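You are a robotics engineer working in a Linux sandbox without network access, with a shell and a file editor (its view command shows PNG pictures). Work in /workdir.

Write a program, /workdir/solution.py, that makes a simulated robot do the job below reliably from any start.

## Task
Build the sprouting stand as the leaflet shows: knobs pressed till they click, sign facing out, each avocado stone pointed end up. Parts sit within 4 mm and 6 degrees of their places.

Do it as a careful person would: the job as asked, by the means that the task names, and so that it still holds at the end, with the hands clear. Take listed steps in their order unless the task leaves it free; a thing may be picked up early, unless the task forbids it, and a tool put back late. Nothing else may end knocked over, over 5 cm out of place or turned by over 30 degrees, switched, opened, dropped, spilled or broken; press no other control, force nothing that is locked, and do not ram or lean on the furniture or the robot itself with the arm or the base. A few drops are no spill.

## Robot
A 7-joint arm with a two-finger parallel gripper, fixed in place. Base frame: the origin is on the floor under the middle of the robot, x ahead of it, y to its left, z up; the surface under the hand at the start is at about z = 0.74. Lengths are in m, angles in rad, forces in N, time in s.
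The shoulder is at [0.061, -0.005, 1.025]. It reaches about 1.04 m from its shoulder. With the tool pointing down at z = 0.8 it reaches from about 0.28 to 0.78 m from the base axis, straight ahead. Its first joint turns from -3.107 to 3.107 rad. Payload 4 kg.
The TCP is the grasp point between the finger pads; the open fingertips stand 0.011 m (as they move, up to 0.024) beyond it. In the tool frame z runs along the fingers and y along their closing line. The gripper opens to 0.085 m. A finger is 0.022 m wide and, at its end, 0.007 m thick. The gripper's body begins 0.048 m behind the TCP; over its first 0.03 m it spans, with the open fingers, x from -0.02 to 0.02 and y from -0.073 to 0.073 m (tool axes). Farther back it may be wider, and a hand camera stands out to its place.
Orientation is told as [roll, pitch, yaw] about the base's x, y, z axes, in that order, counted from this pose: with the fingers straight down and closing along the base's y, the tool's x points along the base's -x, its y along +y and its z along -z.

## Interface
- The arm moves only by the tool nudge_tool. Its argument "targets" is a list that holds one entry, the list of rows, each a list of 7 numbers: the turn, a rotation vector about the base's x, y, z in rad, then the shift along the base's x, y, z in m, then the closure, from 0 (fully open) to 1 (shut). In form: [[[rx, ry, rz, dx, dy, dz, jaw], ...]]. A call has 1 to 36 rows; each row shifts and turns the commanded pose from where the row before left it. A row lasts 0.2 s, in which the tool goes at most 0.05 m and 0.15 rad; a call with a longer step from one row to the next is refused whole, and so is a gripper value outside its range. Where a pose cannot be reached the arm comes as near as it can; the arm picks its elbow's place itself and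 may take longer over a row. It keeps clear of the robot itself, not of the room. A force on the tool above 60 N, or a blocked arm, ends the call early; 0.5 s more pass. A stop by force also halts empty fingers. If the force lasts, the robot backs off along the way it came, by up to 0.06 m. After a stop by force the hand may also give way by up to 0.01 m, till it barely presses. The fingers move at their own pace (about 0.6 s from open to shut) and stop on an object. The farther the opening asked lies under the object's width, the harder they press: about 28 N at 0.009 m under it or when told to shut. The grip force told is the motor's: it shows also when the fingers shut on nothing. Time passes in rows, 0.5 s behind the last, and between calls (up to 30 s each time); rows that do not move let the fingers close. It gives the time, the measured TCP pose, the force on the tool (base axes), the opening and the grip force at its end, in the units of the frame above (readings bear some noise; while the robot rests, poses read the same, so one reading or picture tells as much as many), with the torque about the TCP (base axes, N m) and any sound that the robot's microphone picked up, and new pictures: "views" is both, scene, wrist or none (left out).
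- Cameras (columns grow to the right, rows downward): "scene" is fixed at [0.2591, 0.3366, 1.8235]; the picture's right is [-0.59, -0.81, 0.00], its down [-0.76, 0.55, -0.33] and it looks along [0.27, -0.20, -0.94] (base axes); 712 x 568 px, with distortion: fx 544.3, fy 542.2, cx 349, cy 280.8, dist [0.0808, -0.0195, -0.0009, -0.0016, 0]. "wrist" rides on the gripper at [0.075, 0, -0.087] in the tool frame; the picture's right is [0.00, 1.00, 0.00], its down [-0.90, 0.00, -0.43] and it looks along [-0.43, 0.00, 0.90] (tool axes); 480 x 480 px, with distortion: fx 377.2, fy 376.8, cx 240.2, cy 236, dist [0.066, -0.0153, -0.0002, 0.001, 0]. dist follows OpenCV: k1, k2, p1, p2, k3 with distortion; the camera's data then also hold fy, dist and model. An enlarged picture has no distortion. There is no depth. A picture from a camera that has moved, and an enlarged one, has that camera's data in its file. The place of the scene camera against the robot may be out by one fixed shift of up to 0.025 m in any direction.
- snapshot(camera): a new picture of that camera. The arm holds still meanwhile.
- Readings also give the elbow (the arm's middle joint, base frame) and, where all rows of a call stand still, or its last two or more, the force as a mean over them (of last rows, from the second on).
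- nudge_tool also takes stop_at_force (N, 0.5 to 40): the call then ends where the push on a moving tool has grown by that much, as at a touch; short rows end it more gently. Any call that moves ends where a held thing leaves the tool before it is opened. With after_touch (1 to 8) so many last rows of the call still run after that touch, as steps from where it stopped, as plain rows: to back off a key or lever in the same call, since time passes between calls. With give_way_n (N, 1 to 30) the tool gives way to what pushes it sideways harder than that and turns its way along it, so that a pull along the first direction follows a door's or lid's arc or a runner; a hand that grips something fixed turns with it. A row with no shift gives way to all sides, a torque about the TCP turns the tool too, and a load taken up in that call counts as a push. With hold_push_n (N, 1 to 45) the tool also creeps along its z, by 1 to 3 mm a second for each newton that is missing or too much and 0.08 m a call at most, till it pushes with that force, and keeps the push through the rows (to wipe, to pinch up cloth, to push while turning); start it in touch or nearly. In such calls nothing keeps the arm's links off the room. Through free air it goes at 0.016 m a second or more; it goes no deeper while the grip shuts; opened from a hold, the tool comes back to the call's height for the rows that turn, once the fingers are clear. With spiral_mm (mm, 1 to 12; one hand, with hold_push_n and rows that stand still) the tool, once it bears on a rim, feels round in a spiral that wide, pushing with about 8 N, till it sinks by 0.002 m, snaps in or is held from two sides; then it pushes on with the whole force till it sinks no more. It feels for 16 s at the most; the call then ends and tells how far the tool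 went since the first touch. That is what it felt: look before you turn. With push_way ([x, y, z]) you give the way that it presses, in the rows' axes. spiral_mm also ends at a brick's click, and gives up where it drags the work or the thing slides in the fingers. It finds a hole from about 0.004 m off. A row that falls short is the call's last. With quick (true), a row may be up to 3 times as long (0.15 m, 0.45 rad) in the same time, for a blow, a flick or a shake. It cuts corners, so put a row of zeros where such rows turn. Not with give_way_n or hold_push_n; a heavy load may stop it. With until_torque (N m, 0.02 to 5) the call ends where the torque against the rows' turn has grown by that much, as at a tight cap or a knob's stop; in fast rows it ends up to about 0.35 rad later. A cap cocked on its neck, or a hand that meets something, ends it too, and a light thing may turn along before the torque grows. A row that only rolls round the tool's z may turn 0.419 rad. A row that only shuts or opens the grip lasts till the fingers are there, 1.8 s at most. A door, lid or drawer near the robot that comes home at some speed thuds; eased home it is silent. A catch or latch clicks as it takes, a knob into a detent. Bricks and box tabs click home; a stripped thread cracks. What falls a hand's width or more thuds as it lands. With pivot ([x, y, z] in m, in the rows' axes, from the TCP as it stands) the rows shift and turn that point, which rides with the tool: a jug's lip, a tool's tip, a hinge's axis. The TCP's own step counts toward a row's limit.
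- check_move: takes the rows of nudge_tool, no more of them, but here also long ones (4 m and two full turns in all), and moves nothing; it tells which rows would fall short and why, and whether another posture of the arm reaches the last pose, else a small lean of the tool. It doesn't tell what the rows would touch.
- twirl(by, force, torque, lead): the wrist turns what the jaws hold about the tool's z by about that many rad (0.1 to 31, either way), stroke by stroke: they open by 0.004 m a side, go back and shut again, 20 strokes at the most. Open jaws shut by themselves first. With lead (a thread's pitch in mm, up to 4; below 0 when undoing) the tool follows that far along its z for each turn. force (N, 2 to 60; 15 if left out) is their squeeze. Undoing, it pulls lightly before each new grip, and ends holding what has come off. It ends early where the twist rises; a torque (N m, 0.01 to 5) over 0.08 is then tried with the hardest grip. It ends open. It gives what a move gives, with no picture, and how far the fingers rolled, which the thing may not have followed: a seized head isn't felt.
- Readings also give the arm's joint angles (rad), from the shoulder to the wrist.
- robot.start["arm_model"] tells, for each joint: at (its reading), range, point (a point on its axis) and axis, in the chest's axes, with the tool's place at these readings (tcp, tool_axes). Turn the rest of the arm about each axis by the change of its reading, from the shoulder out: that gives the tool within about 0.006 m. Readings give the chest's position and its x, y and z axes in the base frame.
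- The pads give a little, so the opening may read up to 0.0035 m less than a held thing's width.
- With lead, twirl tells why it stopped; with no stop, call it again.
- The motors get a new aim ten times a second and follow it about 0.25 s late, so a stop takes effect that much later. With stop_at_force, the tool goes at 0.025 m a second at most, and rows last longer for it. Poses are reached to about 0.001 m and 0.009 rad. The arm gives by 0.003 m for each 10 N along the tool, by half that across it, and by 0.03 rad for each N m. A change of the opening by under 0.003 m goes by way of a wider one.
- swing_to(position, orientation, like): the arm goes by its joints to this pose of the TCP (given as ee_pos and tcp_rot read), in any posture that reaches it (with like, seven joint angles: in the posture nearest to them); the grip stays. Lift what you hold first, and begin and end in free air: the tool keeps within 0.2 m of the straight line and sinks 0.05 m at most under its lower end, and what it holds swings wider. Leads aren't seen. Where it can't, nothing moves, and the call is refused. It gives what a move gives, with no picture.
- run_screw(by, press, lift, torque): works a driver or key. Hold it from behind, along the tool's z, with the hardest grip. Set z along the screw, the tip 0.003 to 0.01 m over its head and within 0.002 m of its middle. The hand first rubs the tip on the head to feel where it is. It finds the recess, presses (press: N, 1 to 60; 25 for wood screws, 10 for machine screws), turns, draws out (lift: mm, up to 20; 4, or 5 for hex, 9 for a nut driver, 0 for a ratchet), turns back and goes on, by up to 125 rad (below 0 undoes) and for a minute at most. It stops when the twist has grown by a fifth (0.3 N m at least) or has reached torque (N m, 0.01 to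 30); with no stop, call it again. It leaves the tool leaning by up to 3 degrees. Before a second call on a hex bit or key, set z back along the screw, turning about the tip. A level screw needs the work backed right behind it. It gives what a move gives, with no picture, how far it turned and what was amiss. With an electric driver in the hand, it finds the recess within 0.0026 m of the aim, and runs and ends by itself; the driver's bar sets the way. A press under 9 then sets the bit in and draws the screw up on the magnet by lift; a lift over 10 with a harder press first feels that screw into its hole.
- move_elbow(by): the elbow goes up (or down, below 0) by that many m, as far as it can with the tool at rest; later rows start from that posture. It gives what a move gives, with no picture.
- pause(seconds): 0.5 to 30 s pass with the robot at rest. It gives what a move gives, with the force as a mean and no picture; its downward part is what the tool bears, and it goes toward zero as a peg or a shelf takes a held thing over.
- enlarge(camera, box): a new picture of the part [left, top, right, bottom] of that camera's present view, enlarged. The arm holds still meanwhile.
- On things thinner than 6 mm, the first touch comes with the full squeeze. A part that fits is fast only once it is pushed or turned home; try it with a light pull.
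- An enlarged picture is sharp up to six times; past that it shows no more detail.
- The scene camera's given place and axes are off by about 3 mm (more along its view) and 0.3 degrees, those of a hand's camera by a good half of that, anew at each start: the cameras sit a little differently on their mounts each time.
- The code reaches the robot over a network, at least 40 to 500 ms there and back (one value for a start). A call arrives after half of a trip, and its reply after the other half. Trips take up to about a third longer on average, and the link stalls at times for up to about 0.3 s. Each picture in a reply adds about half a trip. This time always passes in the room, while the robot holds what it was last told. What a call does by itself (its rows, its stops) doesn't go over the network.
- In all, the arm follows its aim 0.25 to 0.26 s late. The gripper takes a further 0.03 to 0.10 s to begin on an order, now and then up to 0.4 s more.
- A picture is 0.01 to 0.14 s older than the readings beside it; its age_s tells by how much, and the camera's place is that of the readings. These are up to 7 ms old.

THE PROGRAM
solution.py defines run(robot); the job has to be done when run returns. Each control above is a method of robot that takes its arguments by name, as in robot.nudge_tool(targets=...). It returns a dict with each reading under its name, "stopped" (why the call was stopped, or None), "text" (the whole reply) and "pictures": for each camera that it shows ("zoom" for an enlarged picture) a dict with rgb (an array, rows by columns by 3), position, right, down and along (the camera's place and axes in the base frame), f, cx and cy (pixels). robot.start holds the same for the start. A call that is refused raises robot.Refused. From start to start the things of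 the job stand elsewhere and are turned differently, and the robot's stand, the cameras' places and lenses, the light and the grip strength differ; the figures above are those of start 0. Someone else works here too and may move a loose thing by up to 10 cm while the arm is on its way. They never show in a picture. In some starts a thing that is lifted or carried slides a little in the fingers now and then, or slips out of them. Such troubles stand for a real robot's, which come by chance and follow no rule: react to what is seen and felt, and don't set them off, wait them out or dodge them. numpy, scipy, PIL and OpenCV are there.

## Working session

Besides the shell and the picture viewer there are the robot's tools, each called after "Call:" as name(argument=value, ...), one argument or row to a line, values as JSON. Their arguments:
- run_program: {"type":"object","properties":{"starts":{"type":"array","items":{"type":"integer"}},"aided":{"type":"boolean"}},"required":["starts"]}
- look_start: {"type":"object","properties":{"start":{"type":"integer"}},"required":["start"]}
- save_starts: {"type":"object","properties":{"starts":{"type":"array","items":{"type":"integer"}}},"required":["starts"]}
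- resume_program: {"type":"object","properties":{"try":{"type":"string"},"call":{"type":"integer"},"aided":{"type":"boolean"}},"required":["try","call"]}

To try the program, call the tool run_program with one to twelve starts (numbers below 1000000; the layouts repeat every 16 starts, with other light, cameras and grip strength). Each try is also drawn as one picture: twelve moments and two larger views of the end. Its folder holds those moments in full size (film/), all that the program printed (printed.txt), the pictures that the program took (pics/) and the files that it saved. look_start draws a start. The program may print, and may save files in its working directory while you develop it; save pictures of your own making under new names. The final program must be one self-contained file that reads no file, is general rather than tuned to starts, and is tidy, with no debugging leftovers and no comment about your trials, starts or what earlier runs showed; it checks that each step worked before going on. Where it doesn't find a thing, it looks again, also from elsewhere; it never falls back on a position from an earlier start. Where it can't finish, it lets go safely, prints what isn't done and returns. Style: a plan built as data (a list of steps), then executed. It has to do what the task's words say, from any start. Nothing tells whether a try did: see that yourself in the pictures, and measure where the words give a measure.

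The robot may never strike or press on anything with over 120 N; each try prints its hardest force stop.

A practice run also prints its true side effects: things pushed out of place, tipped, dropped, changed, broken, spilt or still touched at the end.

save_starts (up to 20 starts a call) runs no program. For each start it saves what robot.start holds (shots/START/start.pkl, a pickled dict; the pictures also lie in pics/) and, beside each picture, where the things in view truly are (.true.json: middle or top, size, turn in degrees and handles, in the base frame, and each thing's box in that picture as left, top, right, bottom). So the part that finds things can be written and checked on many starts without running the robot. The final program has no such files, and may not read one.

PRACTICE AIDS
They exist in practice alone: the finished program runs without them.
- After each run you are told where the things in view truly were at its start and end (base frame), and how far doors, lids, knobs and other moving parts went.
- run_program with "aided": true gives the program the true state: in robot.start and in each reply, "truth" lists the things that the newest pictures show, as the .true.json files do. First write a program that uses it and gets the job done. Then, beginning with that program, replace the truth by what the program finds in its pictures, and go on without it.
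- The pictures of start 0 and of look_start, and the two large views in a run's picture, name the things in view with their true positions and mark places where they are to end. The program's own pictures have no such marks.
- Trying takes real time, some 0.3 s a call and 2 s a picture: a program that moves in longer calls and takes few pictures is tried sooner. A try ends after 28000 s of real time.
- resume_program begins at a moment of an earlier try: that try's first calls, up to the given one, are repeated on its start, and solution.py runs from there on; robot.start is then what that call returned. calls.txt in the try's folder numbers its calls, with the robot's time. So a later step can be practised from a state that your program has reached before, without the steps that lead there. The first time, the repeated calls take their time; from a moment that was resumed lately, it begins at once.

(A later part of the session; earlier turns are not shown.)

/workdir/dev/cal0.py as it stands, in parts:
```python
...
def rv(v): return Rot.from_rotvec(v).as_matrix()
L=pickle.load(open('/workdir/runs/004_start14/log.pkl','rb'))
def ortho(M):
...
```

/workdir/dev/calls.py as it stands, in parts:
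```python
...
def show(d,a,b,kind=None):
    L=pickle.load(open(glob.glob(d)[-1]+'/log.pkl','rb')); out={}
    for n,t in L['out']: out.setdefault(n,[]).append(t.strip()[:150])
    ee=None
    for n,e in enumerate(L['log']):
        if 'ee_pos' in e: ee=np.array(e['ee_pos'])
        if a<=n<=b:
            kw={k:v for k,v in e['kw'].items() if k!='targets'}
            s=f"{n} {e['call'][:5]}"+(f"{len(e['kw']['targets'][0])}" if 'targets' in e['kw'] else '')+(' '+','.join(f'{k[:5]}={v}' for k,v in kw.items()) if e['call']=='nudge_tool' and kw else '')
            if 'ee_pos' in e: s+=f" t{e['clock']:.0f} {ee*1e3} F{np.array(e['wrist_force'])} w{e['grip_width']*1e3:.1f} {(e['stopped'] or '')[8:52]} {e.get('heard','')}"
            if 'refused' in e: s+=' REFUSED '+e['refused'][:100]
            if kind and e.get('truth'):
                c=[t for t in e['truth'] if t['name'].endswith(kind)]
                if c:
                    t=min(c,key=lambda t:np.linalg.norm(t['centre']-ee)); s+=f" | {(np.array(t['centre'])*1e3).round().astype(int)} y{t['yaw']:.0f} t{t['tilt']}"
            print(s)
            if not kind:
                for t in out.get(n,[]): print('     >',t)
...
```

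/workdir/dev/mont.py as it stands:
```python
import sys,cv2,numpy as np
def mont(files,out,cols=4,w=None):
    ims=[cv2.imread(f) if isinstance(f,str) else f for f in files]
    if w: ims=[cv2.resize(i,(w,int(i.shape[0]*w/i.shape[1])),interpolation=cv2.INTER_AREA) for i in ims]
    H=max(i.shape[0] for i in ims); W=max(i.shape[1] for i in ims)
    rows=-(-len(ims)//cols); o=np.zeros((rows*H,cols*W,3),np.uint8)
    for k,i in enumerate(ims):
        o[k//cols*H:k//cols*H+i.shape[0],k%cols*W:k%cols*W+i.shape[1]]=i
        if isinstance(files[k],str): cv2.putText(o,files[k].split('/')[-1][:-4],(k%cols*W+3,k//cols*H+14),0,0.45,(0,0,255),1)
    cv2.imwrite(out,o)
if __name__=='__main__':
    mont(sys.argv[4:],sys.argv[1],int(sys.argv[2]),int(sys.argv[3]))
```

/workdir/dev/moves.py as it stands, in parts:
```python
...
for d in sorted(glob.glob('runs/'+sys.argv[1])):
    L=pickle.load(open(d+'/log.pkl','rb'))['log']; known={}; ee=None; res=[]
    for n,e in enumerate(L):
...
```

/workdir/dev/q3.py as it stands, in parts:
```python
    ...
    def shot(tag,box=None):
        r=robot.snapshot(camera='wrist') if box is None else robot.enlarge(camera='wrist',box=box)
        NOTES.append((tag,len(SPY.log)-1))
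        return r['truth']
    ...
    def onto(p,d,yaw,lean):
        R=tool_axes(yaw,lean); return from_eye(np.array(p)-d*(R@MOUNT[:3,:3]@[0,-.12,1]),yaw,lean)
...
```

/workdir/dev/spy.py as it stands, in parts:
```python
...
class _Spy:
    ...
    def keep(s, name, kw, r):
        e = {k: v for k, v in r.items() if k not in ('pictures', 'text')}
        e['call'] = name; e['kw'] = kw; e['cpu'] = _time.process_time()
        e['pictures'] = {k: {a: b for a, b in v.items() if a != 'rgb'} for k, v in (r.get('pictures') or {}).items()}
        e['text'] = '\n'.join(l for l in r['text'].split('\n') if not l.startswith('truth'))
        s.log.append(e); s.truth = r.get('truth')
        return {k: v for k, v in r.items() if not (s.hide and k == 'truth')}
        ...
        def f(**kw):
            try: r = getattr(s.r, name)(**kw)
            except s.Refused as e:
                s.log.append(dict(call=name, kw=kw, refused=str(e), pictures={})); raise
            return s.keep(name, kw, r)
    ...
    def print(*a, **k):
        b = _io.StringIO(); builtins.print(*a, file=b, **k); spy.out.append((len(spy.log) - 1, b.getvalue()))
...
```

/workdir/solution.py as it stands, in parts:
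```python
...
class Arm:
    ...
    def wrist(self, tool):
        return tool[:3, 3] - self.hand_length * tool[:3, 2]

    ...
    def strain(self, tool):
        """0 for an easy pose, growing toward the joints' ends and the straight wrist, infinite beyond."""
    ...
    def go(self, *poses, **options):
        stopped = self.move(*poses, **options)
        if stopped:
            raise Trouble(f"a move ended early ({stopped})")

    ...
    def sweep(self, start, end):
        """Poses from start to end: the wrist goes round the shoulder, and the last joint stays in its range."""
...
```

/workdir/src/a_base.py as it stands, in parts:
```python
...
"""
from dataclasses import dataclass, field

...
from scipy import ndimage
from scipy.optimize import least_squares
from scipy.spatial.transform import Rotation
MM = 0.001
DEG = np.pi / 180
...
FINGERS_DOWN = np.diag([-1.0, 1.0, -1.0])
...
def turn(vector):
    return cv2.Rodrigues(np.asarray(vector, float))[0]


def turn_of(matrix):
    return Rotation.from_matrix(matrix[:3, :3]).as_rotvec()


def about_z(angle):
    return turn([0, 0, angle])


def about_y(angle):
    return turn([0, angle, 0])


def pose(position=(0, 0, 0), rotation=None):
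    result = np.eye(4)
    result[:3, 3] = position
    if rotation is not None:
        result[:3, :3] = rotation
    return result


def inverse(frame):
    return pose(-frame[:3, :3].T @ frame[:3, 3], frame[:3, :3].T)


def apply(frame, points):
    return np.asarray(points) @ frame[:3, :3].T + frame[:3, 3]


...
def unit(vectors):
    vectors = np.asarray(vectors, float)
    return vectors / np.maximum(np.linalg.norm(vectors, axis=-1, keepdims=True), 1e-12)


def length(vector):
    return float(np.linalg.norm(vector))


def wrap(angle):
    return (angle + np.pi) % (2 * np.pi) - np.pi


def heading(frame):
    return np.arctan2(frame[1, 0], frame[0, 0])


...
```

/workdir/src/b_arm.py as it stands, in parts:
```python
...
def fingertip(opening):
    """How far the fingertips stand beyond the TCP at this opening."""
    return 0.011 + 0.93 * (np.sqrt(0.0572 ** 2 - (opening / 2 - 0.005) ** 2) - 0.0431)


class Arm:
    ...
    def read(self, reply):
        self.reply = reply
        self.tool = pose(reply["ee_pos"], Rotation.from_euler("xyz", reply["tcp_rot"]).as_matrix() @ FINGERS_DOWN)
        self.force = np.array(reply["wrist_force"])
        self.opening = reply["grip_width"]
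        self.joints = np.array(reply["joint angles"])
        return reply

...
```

View /workdir/pics/m1.png

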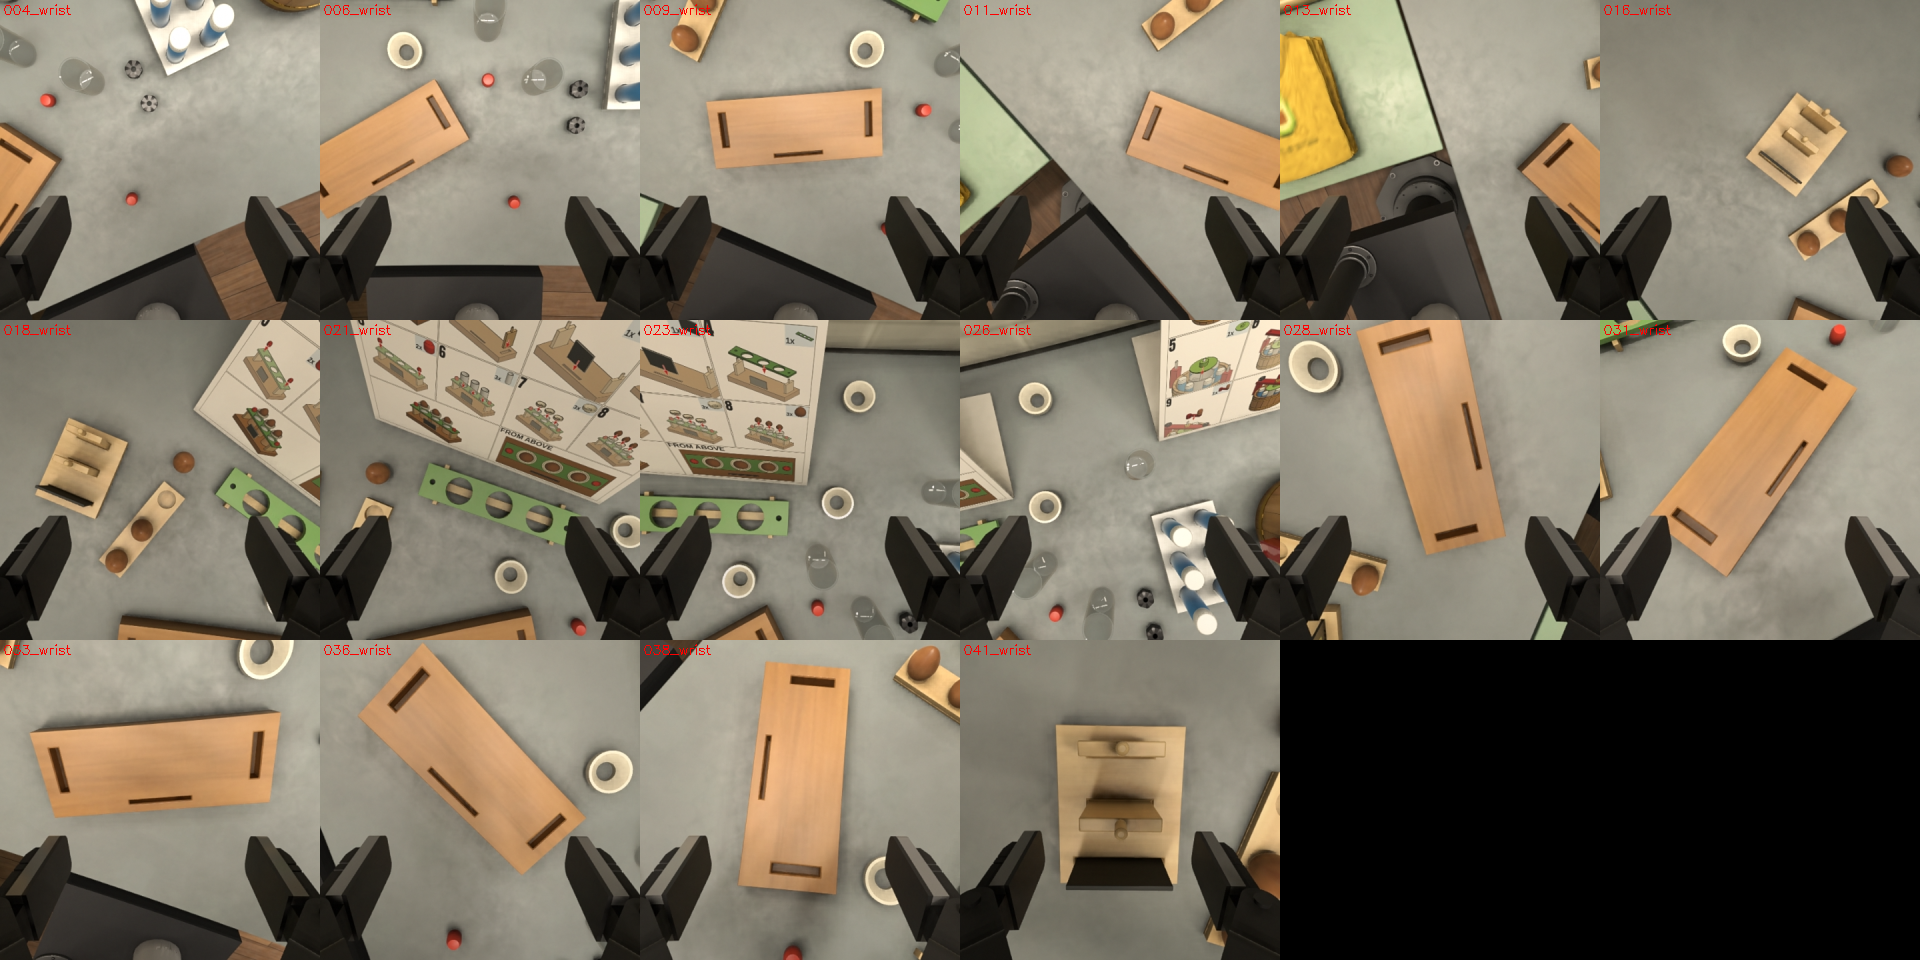

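```bash
cd /workdir && cat > src/c_shapes.py <<'EOF'


# ---------------------------------------------------------------- shapes

class Block:
    """A box, given in mm by its middle (x, y), its size (x, y) and the heights of its underside and top."""

    def __init__(self, at, size, heights, outlined=True):
        self.middle = np.array([*at, np.mean(heights)]) * MM
        self.half = np.array([*size, heights[1] - heights[0]]) * MM / 2
        self.outlined = outlined

    def distance(self, points):
        return (np.abs(points - self.middle) - self.half).max(axis=-1)

    def corners(self):
        return self.middle + self.half * np.array(list(product((-1, 1), repeat=3)))

    def edges(self, eye, spacing):
        points, tangents = [], []
        for axis, along in enumerate(np.eye(3)):
            count = int(round(2 * self.half[axis] / spacing))
            steps = np.outer((np.arange(count) + 0.5) / max(count, 1), along) * 2 * self.half[axis]
            for corner in self.corners():
                if corner[axis] < self.middle[axis]:
                    points.append(corner + steps)
                    tangents.append(np.tile(along, (count, 1)))
        return np.vstack(points), np.vstack(tangents)


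class Lathe:
    """A convex turned body, given in mm by its (radius, height) outline from the bottom up."""

    def __init__(self, outline, at=(0, 0), creases=None, outlined=True):
        self.outline = np.array(outline, float) * MM
        self.at = np.array([*at, 0.0]) * MM
        self.creases = self.outline if creases is None else self.outline[list(creases)]
        self.outlined = outlined
        sides = np.diff(self.outline, axis=0)
        self.normals = np.vstack([[0, -1], unit(sides[:, ::-1] * [1, -1]), [0, 1]])
        self.offsets = np.sum(self.normals * np.vstack([self.outline[:1], self.outline]), axis=1)
        self.arc = np.r_[0, np.cumsum(np.linalg.norm(sides, axis=1))]

    def distance(self, points):
        radius, height = np.hypot(points[..., 0] - self.at[0], points[..., 1] - self.at[1]), points[..., 2]
        return reduce(np.maximum, (radius * r + height * z - offset for (r, z), offset in zip(self.normals, self.offsets)))

    def corners(self):
        return np.vstack([self.ring(r, z, np.arange(12) * np.pi / 6) for r, z in self.outline])

    def ring(self, radius, height, angles):
        return self.at + np.stack([radius * np.cos(angles), radius * np.sin(angles), height + 0 * angles], axis=-1)

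    def edges(self, eye, spacing):
        """The creases, and the silhouette as it is seen from the eye."""
        points, tangents = [], []
        for radius, height in self.creases:
            angles = np.linspace(0, 2 * np.pi, max(6, int(2 * np.pi * radius / spacing)), endpoint=False)
            points.append(self.ring(radius, height, angles))
            tangents.append(np.stack([-np.sin(angles), np.cos(angles), 0 * angles], axis=-1))
        eye = eye - self.at
        arc = np.arange(0.05 * MM, self.arc[-1], 0.1 * MM)
        radius, height = (np.interp(arc, self.arc, values) for values in self.outline.T)
        slope = np.unwrap(np.arctan2(self.normals[1:-1, 1], self.normals[1:-1, 0]))
        slope = np.interp(arc, (self.arc[1:] + self.arc[:-1]) / 2, slope)
        facing = (radius - np.tan(slope) * (eye[2] - height)) / max(np.hypot(eye[0], eye[1]), 1e-6)
        on = np.abs(facing) < 1
        for side in (-1, 1) if on.sum() > 2 else ():
            angles = np.arctan2(eye[1], eye[0]) + side * np.arccos(facing[on])
            curve = self.ring(radius[on], height[on], angles)
            normal = np.stack([np.cos(angles), np.sin(angles), np.tan(slope[on])], axis=-1)
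            sight = unit(curve - self.at - eye)
            way = np.r_[0, np.cumsum(np.linalg.norm(np.cross(np.diff(curve, axis=0), sight[1:]), axis=1))]
            picks = np.unique(np.searchsorted(way, np.arange(min(spacing, way[-1]) / 2, way[-1], spacing)))
            points.append(curve[picks])
            tangents.append(unit(np.cross(normal[picks], sight[picks])))
        return np.vstack(points or [np.zeros((0, 3))]), np.vstack(tangents or [np.zeros((0, 3))])


class Shape:
    """Bodies less hollows."""

    def __init__(self, bodies, hollows=(), clear=False):
        self.bodies, self.hollows, self.clear = bodies, hollows, clear
        self.hull = np.vstack([body.corners() for body in bodies])
        low, high = self.hull.min(axis=0), self.hull.max(axis=0)
        self.middle, self.size = (low + high) / 2, high - low
        self.radius = np.linalg.norm(self.hull - self.middle, axis=1).max()
        self.round = all(isinstance(body, Lathe) for body in bodies)
        step = min(np.prod(self.size) ** (1 / 3) / 14, 3 * MM)
        axes = [np.linspace(a + 0.2 * MM, b - 0.2 * MM, max(3, int((b - a) / step))) for a, b in zip(low, high)]
        grid = np.stack(np.meshgrid(*axes), axis=-1).reshape(-1, 3)
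        depth = self.distance(grid)
        order = np.random.default_rng(0).permutation(len(grid))
        self.inside = grid[order][depth[order] < -min(2.5 * MM, self.size.min() / 5)][:60]
        self.skin = grid[order][(depth[order] < 0) & (depth[order] > -0.7 * step)][:900]

    def distance(self, points):
        result = reduce(np.minimum, (body.distance(points) for body in self.bodies))
        return reduce(np.maximum, (0.02 * MM - hollow.distance(points) for hollow in self.hollows), result)

    def hides(self, points, eye, steps):
        """Which of the points have this shape on their line of sight, at any of these distances from them."""
        rays = points[:, None] + unit(eye - points)[:, None] * steps[..., None]
        return (self.distance(rays) < -0.04 * MM).any(axis=1)

    def edges(self, eye, spacing):
        """Points and tangents of the edges that the eye sees (all in the shape's own frame)."""
        pieces = [solid.edges(eye, spacing) for solid in (*self.bodies, *self.hollows) if solid.outlined]
        points, tangents = (np.vstack(arrays) for arrays in zip(*pieces))
        if self.clear:
            return points, tangents
        seen = ~self.hides(points, eye, np.array([1, 2.5, 5, 8, 12, 17, 24, 33, 45, 60]) * MM) | False
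        return points[seen], tangents[seen]


def egg_outline():
    angles = np.radians(np.r_[-78:0:13, 0:90:11, 89])
    return np.c_[19 * np.cos(angles), 18.6 + np.where(angles < 0, 19, 27.4) * np.sin(angles)]


SHAPES = {
    "base": Shape([Block((0, 0), (284, 112), (0, 30))],
                  [Block((x, 8), (14, 60), (12, 30)) for x in (-120, 120)] + [Block((0, -41.4), (85, 8), (12, 30))]),
    "board": Shape([Block((0, 0), (10, 56), (0, 70)),
                    Lathe([(4, 70), (4, 86), (3.5, 88), (2, 89.5), (0.1, 90)], creases=[0])]),
    "sign": Shape([Block((0, 0), (80, 4), (0, 58))]),
    "deck": Shape([Block((0, 0), (272, 58), (0, 8))],
                  [Lathe([(r, 0), (r, 8)], (x, 0)) for r, x in ((4.8, -120), (23.2, -72), (23.2, 0), (23.2, 72), (4.8, 120))]),
    "knob": Shape([Lathe([(8, 0), (10, 3), (11, 8), (11, 13), (10, 18), (8, 21)], creases=[0, 5])]),
    "beaker": Shape([Lathe([(22, 0), (22, 92)])], clear=True),
    "collar": Shape([Lathe([(19, 0), (19, 8)]), Lathe([(27, 8), (27, 20)])],
                    [Lathe([(12.5, 0), (12.5, 9)], creases=[0]), Lathe([(12.5, 9), (23.5, 20)])]),
    "stone": Shape([Lathe(egg_outline(), creases=[])]),
    "rack": Shape([Block((0, 0), (140, 100), (0, 20))]),
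}


def hand_blocks(opening):
    """The gripper and its camera as boxes in the tool frame: finger pads first, then all the rest."""
    half, tip = opening / 2 / MM, fingertip(opening) / MM
    pads = [Block((0, side * (half + 3.5)), (22, 7), (tip - 38, tip)) for side in (-1, 1)]
    rest = [Block((0, 0), (40, 90), (-92, -48)), Block((0, 0), (76, 76), (-230, -92)),
            Block((80, 0), (34, 34), (-117, -80)), Block((55, 0), (47, 90), (-170, -131)),
            Block((-46, 0), (22, 34), (-120, -75))]
    for side in (-1, 1):
        rest += [Block((0, side * (half + 10.3)), (16, 6.5), (tip - 38, tip - 5)),
                 Block((0, side * (half + 16)), (28, 32), (tip - 55, tip - 36))]
        for share in (0.17, 0.5, 0.83):
            height = tip - 48 + share * (-27 - tip)
            rest += [Block((0, side * (half + 26 + share * (36 - half))), (28, 16), (height - 8, height + 8)),
                     Block((0, side * (half + 8 + share * (5 - half))), (40, 18), (height - 8, height + 8))]
    return pads, rest
EOF
cat > src/d_view.py <<'EOF'


# ---------------------------------------------------------------- pictures

class Camera:
    """The wrist camera: its place on the tool, and the colour of the table as a reference."""

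    def __init__(self):
        self.mount = pose([0.075, 0, -0.0874], about_y(-np.arcsin(0.4313)) @ about_z(np.pi / 2))
        self.grey = None


class View:
    """One wrist picture, free of distortion, with the tool's pose and the pixels that the hand leaves free."""

    def __init__(self, camera, picture, tool, opening):
        self.camera, self.tool = camera, tool.copy()
        self.focal = np.array([picture["f"], picture.get("fy", picture["f"])])
        self.centre = np.array([picture["cx"], picture["cy"]])
        rows, columns = picture["rgb"].shape[:2]
        lens = np.array([[self.focal[0], 0, self.centre[0]], [0, self.focal[1], self.centre[1]], [0, 0, 1]])
        x, y = cv2.initUndistortRectifyMap(lens, np.array(picture.get("dist", np.zeros(5))), None, lens,
                                           (columns, rows), cv2.CV_32FC1)
        self.rgb = cv2.remap(picture["rgb"].astype(np.float32), x, y, cv2.INTER_CUBIC, borderMode=cv2.BORDER_REPLICATE)
        covered = ((x < 1) | (y < 1) | (x > columns - 2) | (y > rows - 2)).astype(np.uint8)
        covered[[0, -1]] = covered[:, [0, -1]] = 1
        pads, rest = hand_blocks(opening)
        for block in pads + rest[:1] + rest[5:]:
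            local = apply(inverse(camera.mount), block.corners())
            pixels = local[:, :2] / np.maximum(local[:, 2:], 0.01) * self.focal + self.centre
            cv2.fillConvexPoly(covered, cv2.convexHull(np.round(pixels).astype(np.int32)), 1)
        self.free = ndimage.distance_transform_edt(covered == 0) > 4 * self.focal[0] / 377

    @property
    def eye(self):
        return self.tool @ self.camera.mount

    def project(self, points):
        eye = self.eye
        local = (points - eye[:3, 3]) @ eye[:3, :3]
        return local[..., :2] / np.maximum(local[..., 2:], 1e-3) * self.focal + self.centre

    def cells(self, pixels):
        """Row and column of these pixels; those outside the picture fall on its rim, which is never free."""
        rows, columns = self.free.shape
        return (np.clip(pixels[..., 1] + 0.5, 0, rows - 1).astype(np.intp),
                np.clip(pixels[..., 0] + 0.5, 0, columns - 1).astype(np.intp))

    def shows(self, points):
        return self.free[self.cells(self.project(points))]

    def pixel_size(self, point):
        return length(point - self.eye[:3, 3]) / self.focal[0]

    def contrast(self, pixels, normals, offsets):
        """The relative change of colour per pixel across edges, at these offsets along their normals."""
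        steps = np.r_[offsets[0] - 0.5 * np.arange(4, 0, -1), offsets, offsets[-1] + 0.5 * np.arange(1, 5)]
        profile = 0
        for along in (-1.5, 0, 1.5):
            spots = (pixels + along * normals[:, ::-1] * [1, -1])[:, None] + steps[:, None] * normals[:, None]
            profile = profile + cv2.remap(self.rgb, spots.astype(np.float32), None, cv2.INTER_CUBIC,
                                          borderMode=cv2.BORDER_REPLICATE) / 3
        slope = 2 * ndimage.gaussian_filter1d(profile, 1.3, axis=1, order=1)[:, 4:-4]
        return np.linalg.norm(slope, axis=2) / (np.linalg.norm(profile, axis=2).mean(axis=1, keepdims=True) + 60)
EOF
sed -i 's/^from dataclasses import dataclass, field/from dataclasses import dataclass, field\nfrom functools import cached_property, lru_cache, reduce\nfrom itertools import product/' src/a_base.py
cat > dev/lib.py <<'EOF'
import glob,pickle,sys,os,time
_src=''.join(open(f).read() for f in sorted(glob.glob('/workdir/src/*.py')))
open('/workdir/dev/_all.py','w').write(_src) if not os.path.exists('/workdir/dev/_all.py') or open('/workdir/dev/_all.py').read()!=_src else None
sys.path.insert(0,'/workdir/dev')
from _all import *
import _all
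from mont import mont
np.set_printoptions(precision=2,suppress=True,linewidth=170)
class Run:
    def __init__(s,pat):
        s.d=sorted(glob.glob('/workdir/runs/'+pat))[-1]; L=pickle.load(open(s.d+'/log.pkl','rb'))
        s.log,s.notes,s.out=L['log'],L['notes'],L['out']; s.camera=Camera(); s.cache={}
    def state(s,n):
        while 'ee_pos' not in s.log[n]: n-=1
        e=s.log[n]; return pose(e['ee_pos'],Rotation.from_euler('xyz',e['tcp_rot']).as_matrix()@FINGERS_DOWN),e['grip_width']
    def picture(s,n):
        k,p=list(s.log[n]['pictures'].items())[-1]
        return dict(p,rgb=cv2.imread(f'{s.d}/pics/{n:03d}_{k}.png')[...,::-1].copy())
    def view(s,n):
        if n not in s.cache: s.cache[n]=View(s.camera,s.picture(n),*s.state(n)); s.cache[n].n=n
        return s.cache[n]
    def tagged(s,tag): return [n for t,n in s.notes if t==tag]
    def truth(s,ns,kind):
        res=[]
        for n in np.atleast_1d(ns):
            for t in s.log[n].get('truth') or []:
                if t['name'].endswith(kind) and all(length(np.array(t['centre'])-r['centre'])>.01 for r in res): res.append(t)
        return res
def tpose(t): return pose([*t['centre'][:2],t['centre'][2]-t['size'][2]/2],about_z(t['yaw']*DEG))
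def draw(view,items,box=None,scale=3,mask=False,gain=1):
    """items: (kind,pose)"""
    im=np.clip(view.rgb[...,::-1]*gain,0,255).astype(np.uint8).copy()
    if mask: im[~view.free]=im[~view.free]//2+np.array([80,0,80],np.uint8)
    P=[]
    for k,T in items:
        sh=SHAPES[k] if isinstance(k,str) else k
        p,_=sh.edges(apply(inverse(T),view.eye[:3,3]),view.pixel_size(T[:3,3])*4); P.append(view.project(apply(T,p)))
    if box is None:
        u=P[0]; c=(u.min(0)+u.max(0))/2; h=max(np.ptp(u,axis=0).max()/2*1.25,25); box=(c[0]-h,c[1]-h,c[0]+h,c[1]+h); scale=scale*80/h
    M=np.array([[scale,0,-box[0]*scale],[0,scale,-box[1]*scale]],float)
    o=cv2.warpAffine(im,M,(int(round((box[2]-box[0])*scale)),int(round((box[3]-box[1])*scale))),flags=cv2.INTER_CUBIC)
    for u in P:
        for x,y in u@M[:,:2].T+M[:,2]:
            if abs(x)<1e4 and abs(y)<1e4: cv2.circle(o,(int(x*8),int(y*8)),8,(255,0,255),-1,cv2.LINE_AA,3)
    cv2.putText(o,str(getattr(view,'n','')),(3,14),0,.5,(0,255,255),1)
    return o
EOF
cat > dev/t1.py <<'EOF'
from lib import *
r=Run('010_start19'); ims=[]
for k in ('board','sign','deck','knob','beaker','collar','stone'):
    for tag in ('pre_','hand_'):
        n=r.tagged(tag+k)[0]; v=r.view(n)
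        t=min(r.truth(n,k),key=lambda t:length(t['centre']-v.tool[:3,3]))
        ims.append(draw(v,[(k,tpose(t))],scale=2.4,mask=tag=='hand_'))
ims.append(draw(r.view(r.tagged('cal')[0]),[('base',tpose(r.truth(0,'base')[0]))],scale=2.4,mask=True))
mont(ims,'/workdir/pics/m1.png',5)
EOF
cd dev && python3 t1.py
```

```text
[ WARN:0@0.965] global loadsave.cpp:275 findDecoder imread_('/workdir/runs/010_start19/pics/033_wrist.png'): can't open/read file: check file path/integrity
Traceback (most recent call last):
  File "/workdir/dev/t1.py", line 5, in <module>
    n=r.tagged(tag+k)[0]; v=r.view(n)
                            ~~~~~~^^^
  File "/workdir/dev/lib.py", line 20, in view
    if n not in s.cache: s.cache[n]=View(s.camera,s.picture(n),*s.state(n)); s.cache[n].n=n
                                                  ~~~~~~~~~^^^
  File "/workdir/dev/lib.py", line 18, in picture
    return dict(p,rgb=cv2.imread(f'{s.d}/pics/{n:03d}_{k}.png')[...,::-1].copy())
                      ~~~~~~~~~~~~~~~~~~~~~~~~~~~~~~~~~~~~~~~~~^^^^^^^^^^
TypeError: 'NoneType' object is not subscriptable
```

View /workdir/pics/m1.png

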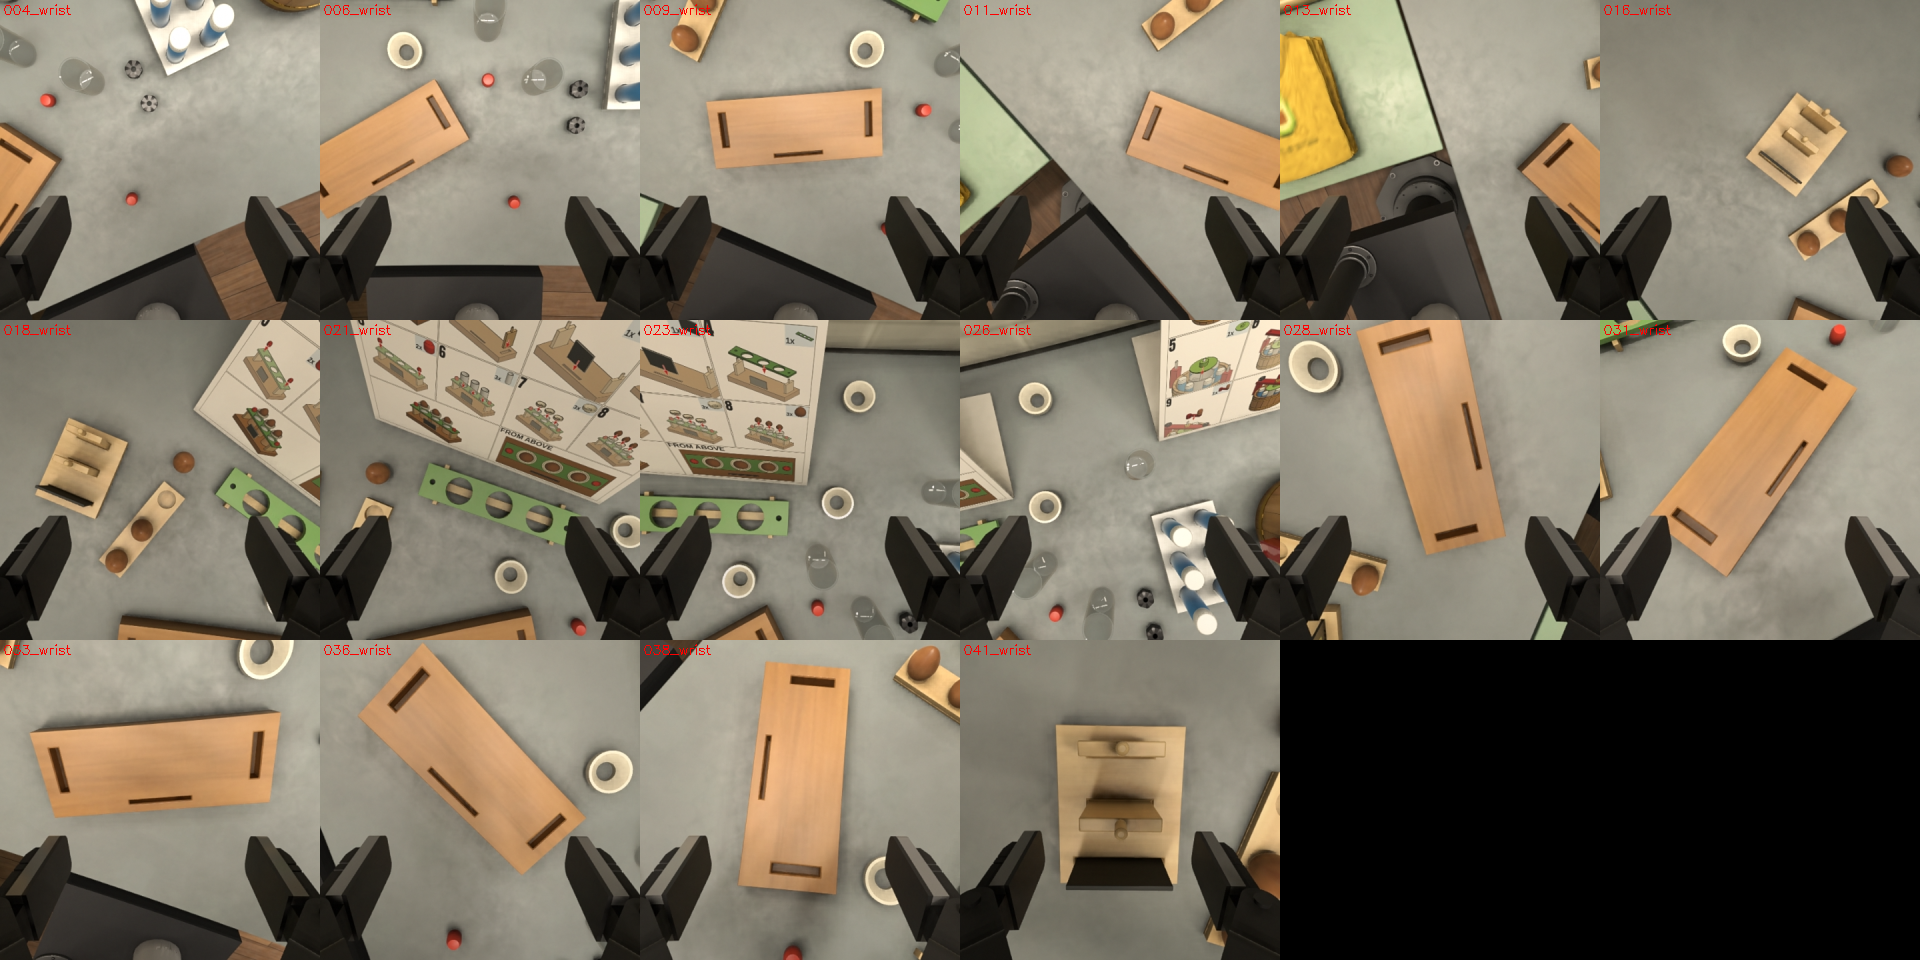

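```bash
cd /workdir/dev && python3 - <<'EOF'
s=open('lib.py').read()
s=s.replace("s.camera=Camera(); s.cache={}","s.camera=Camera(); s.cache={}\n        s.files=dict(zip([n for n,e in enumerate(s.log) if n and e['pictures']],[f for f in sorted(glob.glob(s.d+'/pics/*.png'),key=lambda f:int(f.split('/')[-1].split('_')[0])) if '/000_' not in f]))")
s=s.replace("cv2.imread(f'{s.d}/pics/{n:03d}_{k}.png')","cv2.imread(s.files[n])")
open('lib.py','w').write(s)
EOF
rm ../pics/m1.png; python3 t1.py
```

```text
(no output)
```

View /workdir/pics/m1.png

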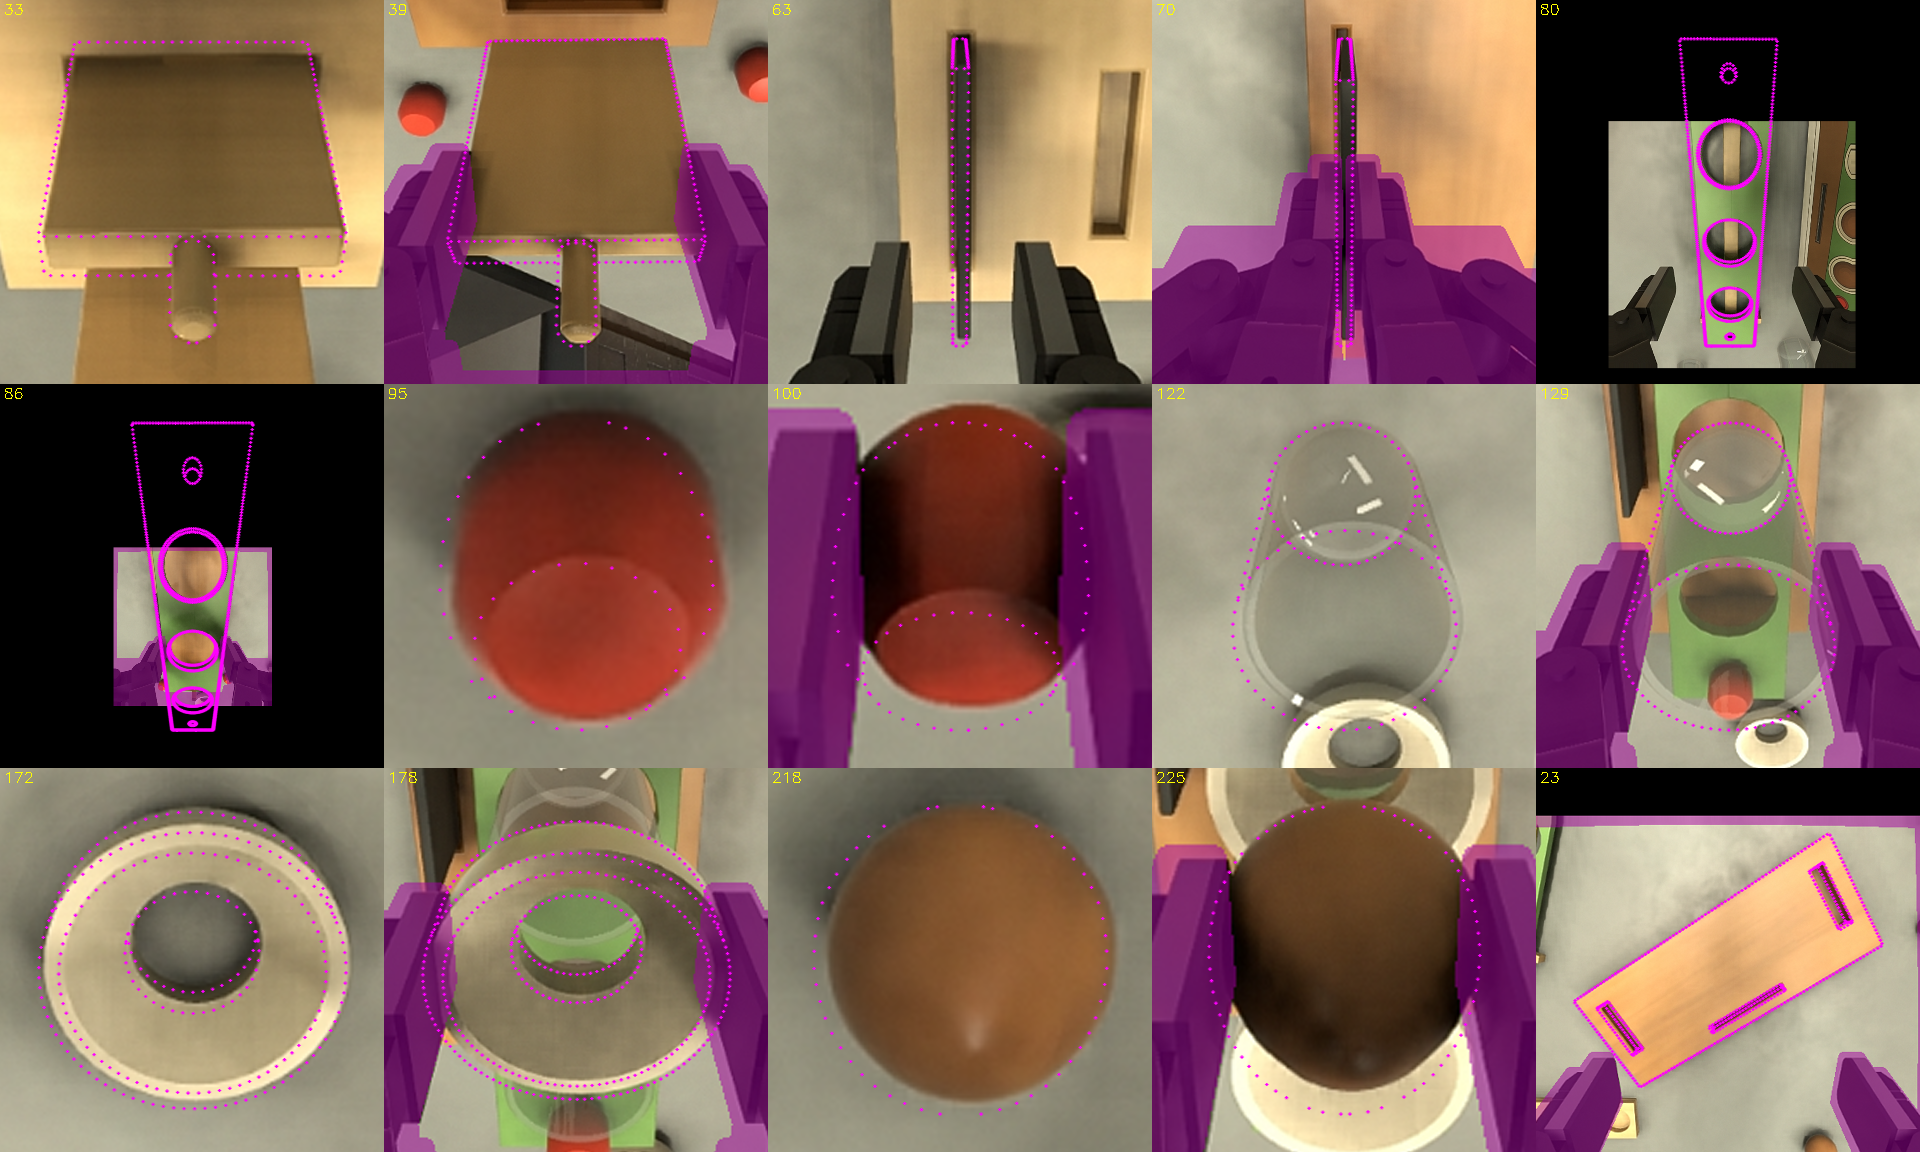

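```bash
cd /workdir && python3 - <<'EOF'
s=open('src/c_shapes.py').read()
a=s.index("    def hides(self"); b=s.index("def egg_outline")
s=s[:a]+'''    def hides(self, points, eye):
        """Which of the points have this shape on their line of sight (all in the shape's own frame)."""
        sight = unit(eye - points) + 1e-9
        ends = (self.middle + np.array([[[-0.5]], [[0.5]]]) * self.size - points) / sight
        enter, leave = np.maximum(ends.min(axis=0).max(axis=1), 0), ends.max(axis=0).min(axis=1)
        hidden = (leave > enter) & (not self.clear)
        steps = enter[hidden, None] + (leave - enter)[hidden, None] * np.linspace(0.14, 0.98, 12) ** 2
        rays = points[hidden, None] + sight[hidden, None] * steps[..., None]
        hidden[hidden] = (self.distance(rays) < -0.04 * MM).any(axis=1)
        return hidden

    def edges(self, eye, spacing):
        """Points and tangents of the edges that the eye sees (all in the shape's own frame)."""
        pieces = [solid.edges(eye, spacing) for solid in (*self.bodies, *self.hollows)]
        points, tangents = (np.vstack(arrays) for arrays in zip(*pieces))
        seen = ~self.hides(points, eye) & (self.distance(points) < 0.1 * MM)
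        return points[seen], tangents[seen]


'''+s[b:]
s=s.replace(", outlined=True","").replace("        self.outlined = outlined\n","")
open('src/c_shapes.py','w').write(s)
EOF
cat > src/e_fit.py <<'EOF'


# ---------------------------------------------------------------- fitting shapes to pictures

FAINT = 0.006


@dataclass(eq=False)
class Part:
    kind: str
    place: np.ndarray
    seated: bool = False

    @property
    def shape(self):
        return SHAPES[self.kind]

    @property
    def middle(self):
        return apply(self.place, self.shape.middle)

    @property
    def axis(self):
        return self.place[:3, 2]

    def distance(self, points):
        return self.shape.distance(apply(inverse(self.place), points))

    def moved(self, change):
        """This part shifted by change[:3] and turned about its middle by change[3:]."""
        rotation = turn(change[3:]) @ self.place[:3, :3]
        return Part(self.kind, pose(self.middle + change[:3] - rotation @ self.shape.middle, rotation))


def freedom(shifts, turns, axes=np.eye(3)):
    """The motions that a fit may make, one standard deviation each: mm along and degrees about these axes."""
    return block_diag(axes * np.multiply(shifts, MM), axes * np.multiply(turns, DEG))


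ON_TABLE = freedom((6, 6, 0.1), (0.05, 0.05, 5))
UPRIGHT = freedom((6, 6, 3), (0.1, 0.1, 5))
LOOSE = freedom((6, 6, 6), (8, 8, 8))


def unhidden(points, view, others):
    """Which of the points the view shows, past the hand and past the other parts."""
    seen = view.shows(points)
    for other in others:
        if seen.any():
            into = inverse(other.place)
            seen[seen] = ~other.shape.hides(apply(into, points[seen]), apply(into, view.eye[:3, 3]))
    return seen


def outline(part, view, others=(), spacing=4):
    """The part's edges that the view shows: points in the room, and the edges' normals in the picture."""
    spacing = min(spacing * view.pixel_size(part.middle), max(part.shape.radius / 5, 2 * MM))
    points, tangents = part.shape.edges(apply(inverse(part.place), view.eye[:3, 3]), spacing)
    points, tangents = apply(part.place, points), tangents @ part.place[:3, :3].T
    way = (view.project(points + spacing * tangents) - view.project(points))
    seen = np.linalg.norm(way, axis=1) > 0.3 * spacing / view.pixel_size(part.middle)
    seen[seen] = unhidden(points[seen], view, others)
    return points[seen], unit(way[seen])[:, ::-1] * [1, -1]


def nearest_edges(view, points, normals, reach):
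    """For each point, how many pixels along its normal the likeliest edge lies, and its strength (0 to 1)."""
    offsets = np.arange(-np.ceil(2 * reach), np.ceil(2 * reach) + 1) / 2
    contrast = view.contrast(view.project(points), normals, offsets)
    before, here, after = contrast[:, :-2], contrast[:, 1:-1], contrast[:, 2:]
    strength = (here > before) * (here >= after) * here ** 2 / (here ** 2 + FAINT ** 2)
    merit = strength * here ** 0.25 * np.exp(-(offsets[1:-1] / reach) ** 2)
    best = np.arange(len(points)), merit.argmax(axis=1)
    bend = np.minimum(before[best] - 2 * here[best] + after[best], -1e-9)
    return offsets[1:-1][best[1]] + np.clip(0.25 * (before - after)[best] / bend, -0.25, 0.25), strength[best]


def edge_terms(part, view, others, reach):
    """Misses in pixels, their weights, and how they change with the part's pose and with the camera's."""
    points, normals = outline(part, view, others)
    if len(points) < 3:
        return np.zeros(0), np.zeros(0), np.zeros((0, 12))
    misses, weights = nearest_edges(view, points, normals, reach)
    eye = view.eye
    local = (points - eye[:3, 3]) @ eye[:3, :3]
    slope = normals * view.focal / local[:, 2:]
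    slope = np.c_[slope, -np.sum(slope * local[:, :2], axis=1) / local[:, 2]]
    pull = slope @ eye[:3, :3].T
    return misses, weights, np.c_[pull, np.cross(points - part.middle, pull), -slope, -np.cross(local, slope)]


def settle(misses, weights, slopes, so_far, scale):
    """The robust least-squares step, for unknowns that each have a prior of one standard deviation."""
    step = np.zeros(len(so_far))
    for spread in scale * np.array([4, 2, 1.4, 1, 1]):
        weighted = slopes.T * weights / (1 + ((misses - slopes @ step) / spread) ** 2) ** 2
        step = np.linalg.solve(weighted @ slopes + np.eye(len(step)), weighted @ misses - so_far)
    return step


def fit(part, views, motions, others=(), reaches=(5, 3, 2, 1.5)):
    """The part moved so that its edges lie on those of the pictures."""
    so_far, fitted = np.zeros(motions.shape[1]), part
    for reach in reaches if views else ():
        misses, weights, slopes = map(np.concatenate, zip(*(edge_terms(fitted, v, others, reach) for v in views)))
        so_far += settle(misses, weights, slopes[:, :6] @ motions, so_far, 0.25 + 0.3 * reach)
        fitted = part.moved(motions @ so_far)
    return fitted


def support(part, views, others=()):
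    """The share of the part's edges in view that the pictures bear out, and how many points that rests on."""
    terms = [edge_terms(part, view, others, 2.5) for view in views]
    hits = np.concatenate([weights * np.exp(-(misses / 1.1) ** 2) for misses, weights, _ in terms] + [[0.0] * 4])
    return float(hits.mean()), len(hits) - 4


def calibrate(camera, base, views, others=()):
    """Fits the camera's place on the tool and the base together; returns the base."""
    motions = block_diag(freedom((6, 6, 3), (0.1, 0.1, 3)), freedom((3, 3, 3), (0.4, 0.4, 0.4)))
    so_far, fitted, mount = np.zeros(12), base, camera.mount
    for reach in (8, 6, 4, 3, 2, 1.5, 1.5):
        misses, weights, slopes = map(np.concatenate, zip(*(edge_terms(fitted, v, others, reach) for v in views)))
        so_far += settle(misses, weights, slopes @ motions, so_far, 0.25 + 0.3 * reach)
        change = motions @ so_far
        fitted, camera.mount = base.moved(change[:6]), mount @ pose(change[6:9], turn(change[9:]))
    return fitted
EOF
sed -i 's/^from scipy.optimize import least_squares/from scipy.linalg import block_diag/' src/a_base.py
cat >> dev/lib.py <<'EOF'
RUNS=['010_start%d'%n for n in range(16,28)]
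def calibrated(pat):
    r=Run(pat); ns=r.tagged('survey')+r.tagged('cal')
    r.base=calibrate(r.camera,Part('base',tpose(r.truth(ns,'base')[0])),[r.view(n) for n in ns]); return r
EOF
cat > dev/t2.py <<'EOF'
from lib import *
for p in RUNS:
    t0=time.time(); r=calibrated(p); t=r.truth(r.tagged('survey'),'base')[0]
    d=inverse(Camera().mount)@r.camera.mount
    V=[r.view(n) for n in r.tagged('cal')]
    per=np.array([(fit(r.base,[v],ON_TABLE).middle-r.base.middle)[:2] for v in V])*1e3
    print(p,len(V),'mount',d[:3,3]*1e3,turn_of(d)/DEG,'base err',(r.base.middle-t['centre'])*1e3,round(wrap(heading(r.base.place)-t['yaw']*DEG)/DEG,1),'sup %.2f'%support(r.base,V)[0],'per view',per.std(0),'%.1fs'%(time.time()-t0))
EOF
cd dev; python3 t2.py
```

```text
010_start16 5 mount [-1.46  0.25  1.57] [0.28 0.08 0.04] base err [ 0.17  0.46 -0.28] -0.3 sup 0.69 per view [0.18 0.15] 1.1s
010_start17 5 mount [ 0.37  0.01 -0.27] [0.25 0.01 0.03] base err [ 0.12  0.5  -0.23] 0.1 sup 0.69 per view [0.1 0.1] 1.1s
010_start18 5 mount [0.91 1.01 0.39] [ 0.08  0.25 -0.02] base err [ 0.69  0.37 -0.23] -0.0 sup 0.69 per view [0.03 0.22] 1.1s
010_start19 5 mount [-0.43  2.58 -1.32] [ 0.23 -0.07  0.02] base err [-0.26  0.18 -0.34] 0.4 sup 0.74 per view [0.13 0.1 ] 1.1s
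010_start20 5 mount [ 0.77 -2.2  -2.56] [-0.11  0.17 -0.2 ] base err [ 0.05  0.15 -0.17] -0.2 sup 0.73 per view [0.09 0.18] 1.1s
010_start21 5 mount [-1.38  0.57 -2.88] [ 0.06 -0.01  0.09] base err [ 0.68 -0.22 -0.47] -0.1 sup 0.71 per view [0.12 0.13] 1.1s
010_start22 5 mount [ 0.44  1.17 -0.25] [ 0.13  0.22 -0.02] base err [ 0.07 -0.53  0.18] -0.3 sup 0.67 per view [0.24 0.17] 1.1s
010_start23 5 mount [-0.37 -2.33 -2.13] [ 0.03 -0.09  0.06] base err [ 0.01 -0.04 -0.5 ] -0.3 sup 0.66 per view [0.19 0.15] 1.1s
010_start24 5 mount [ 4.48 -0.23 -1.31] [-0.18 -0.5  -0.04] base err [-0.24  0.14 -0.69] 0.0 sup 0.70 per view [0.13 0.16] 1.1s
010_start25 5 mount [ 1.33  1.78 -1.94] [0.16 0.11 0.05] base err [ 0.01 -0.25 -0.11] -0.3 sup 0.73 per view [0.07 0.16] 1.0s
010_start26 5 mount [ 0.03 -2.01 -1.44] [ 0.07 -0.13 -0.09] base err [0.58 0.23 0.05] 0.4 sup 0.70 per view [0.17 0.19] 1.0s
010_start27 5 mount [-2.14 -0.5   2.02] [ 0.17  0.02 -0.04] base err [-0.36 -0.43 -0.82] 0.3 sup 0.75 per view [0.15 0.17] 1.0s
```

```bash
cd /workdir && python3 - <<'EOF'
s=open('dev/q3.py').read()
a=s.index("    used={}")
s=s[:a]+'''    def zoom(tag,p,size,el,want=None):
        best=None
        for yaw in np.arange(0,360,10)*DEG:
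            g=onto(p,.42,yaw,-(90-el-25.5)*DEG); st=a.strain(g)
            if g[0,3]>.66 or not np.isfinite(st) or a.wrist(g)[0]>.7: continue
            if want is not None: st=st*.1+abs(wrap(yaw-want))
            if best is None or st<best[0]: best=(st,g)
        if best is None: print('none',tag); return
        g=best[1]; up=a.aim.copy(); up[2,3]=1.05; g2=g.copy(); g2[2,3]=1.05
        a.go(up,*a.sweep(up,g2),g,rest=2)
        l=apply(inverse(a.tool@MOUNT),p); u=l[:2]/l[2]*377+[240,236]; h=max(40,size/2/l[2]*377)
        shot(tag,[int(u[0]-h),int(u[1]-h),int(u[0]-h)+int(2*h),int(u[1]-h)+int(2*h)])
    for k,i,size in(('knob',1,.05),('collar',0,.08),('stone',2,.07),('stone',0,.16),('beaker',0,.13),('board',0,.2),('deck',0,.32)):
        for el in(22,60): zoom(k,np.array(known[k][i]['centre']),size,el)
'''
open('dev/q4.py','w').write(s)
EOF
cat src/*.py dev/q4.py dev/spy.py > solution.py
```

```text
(no output)
```

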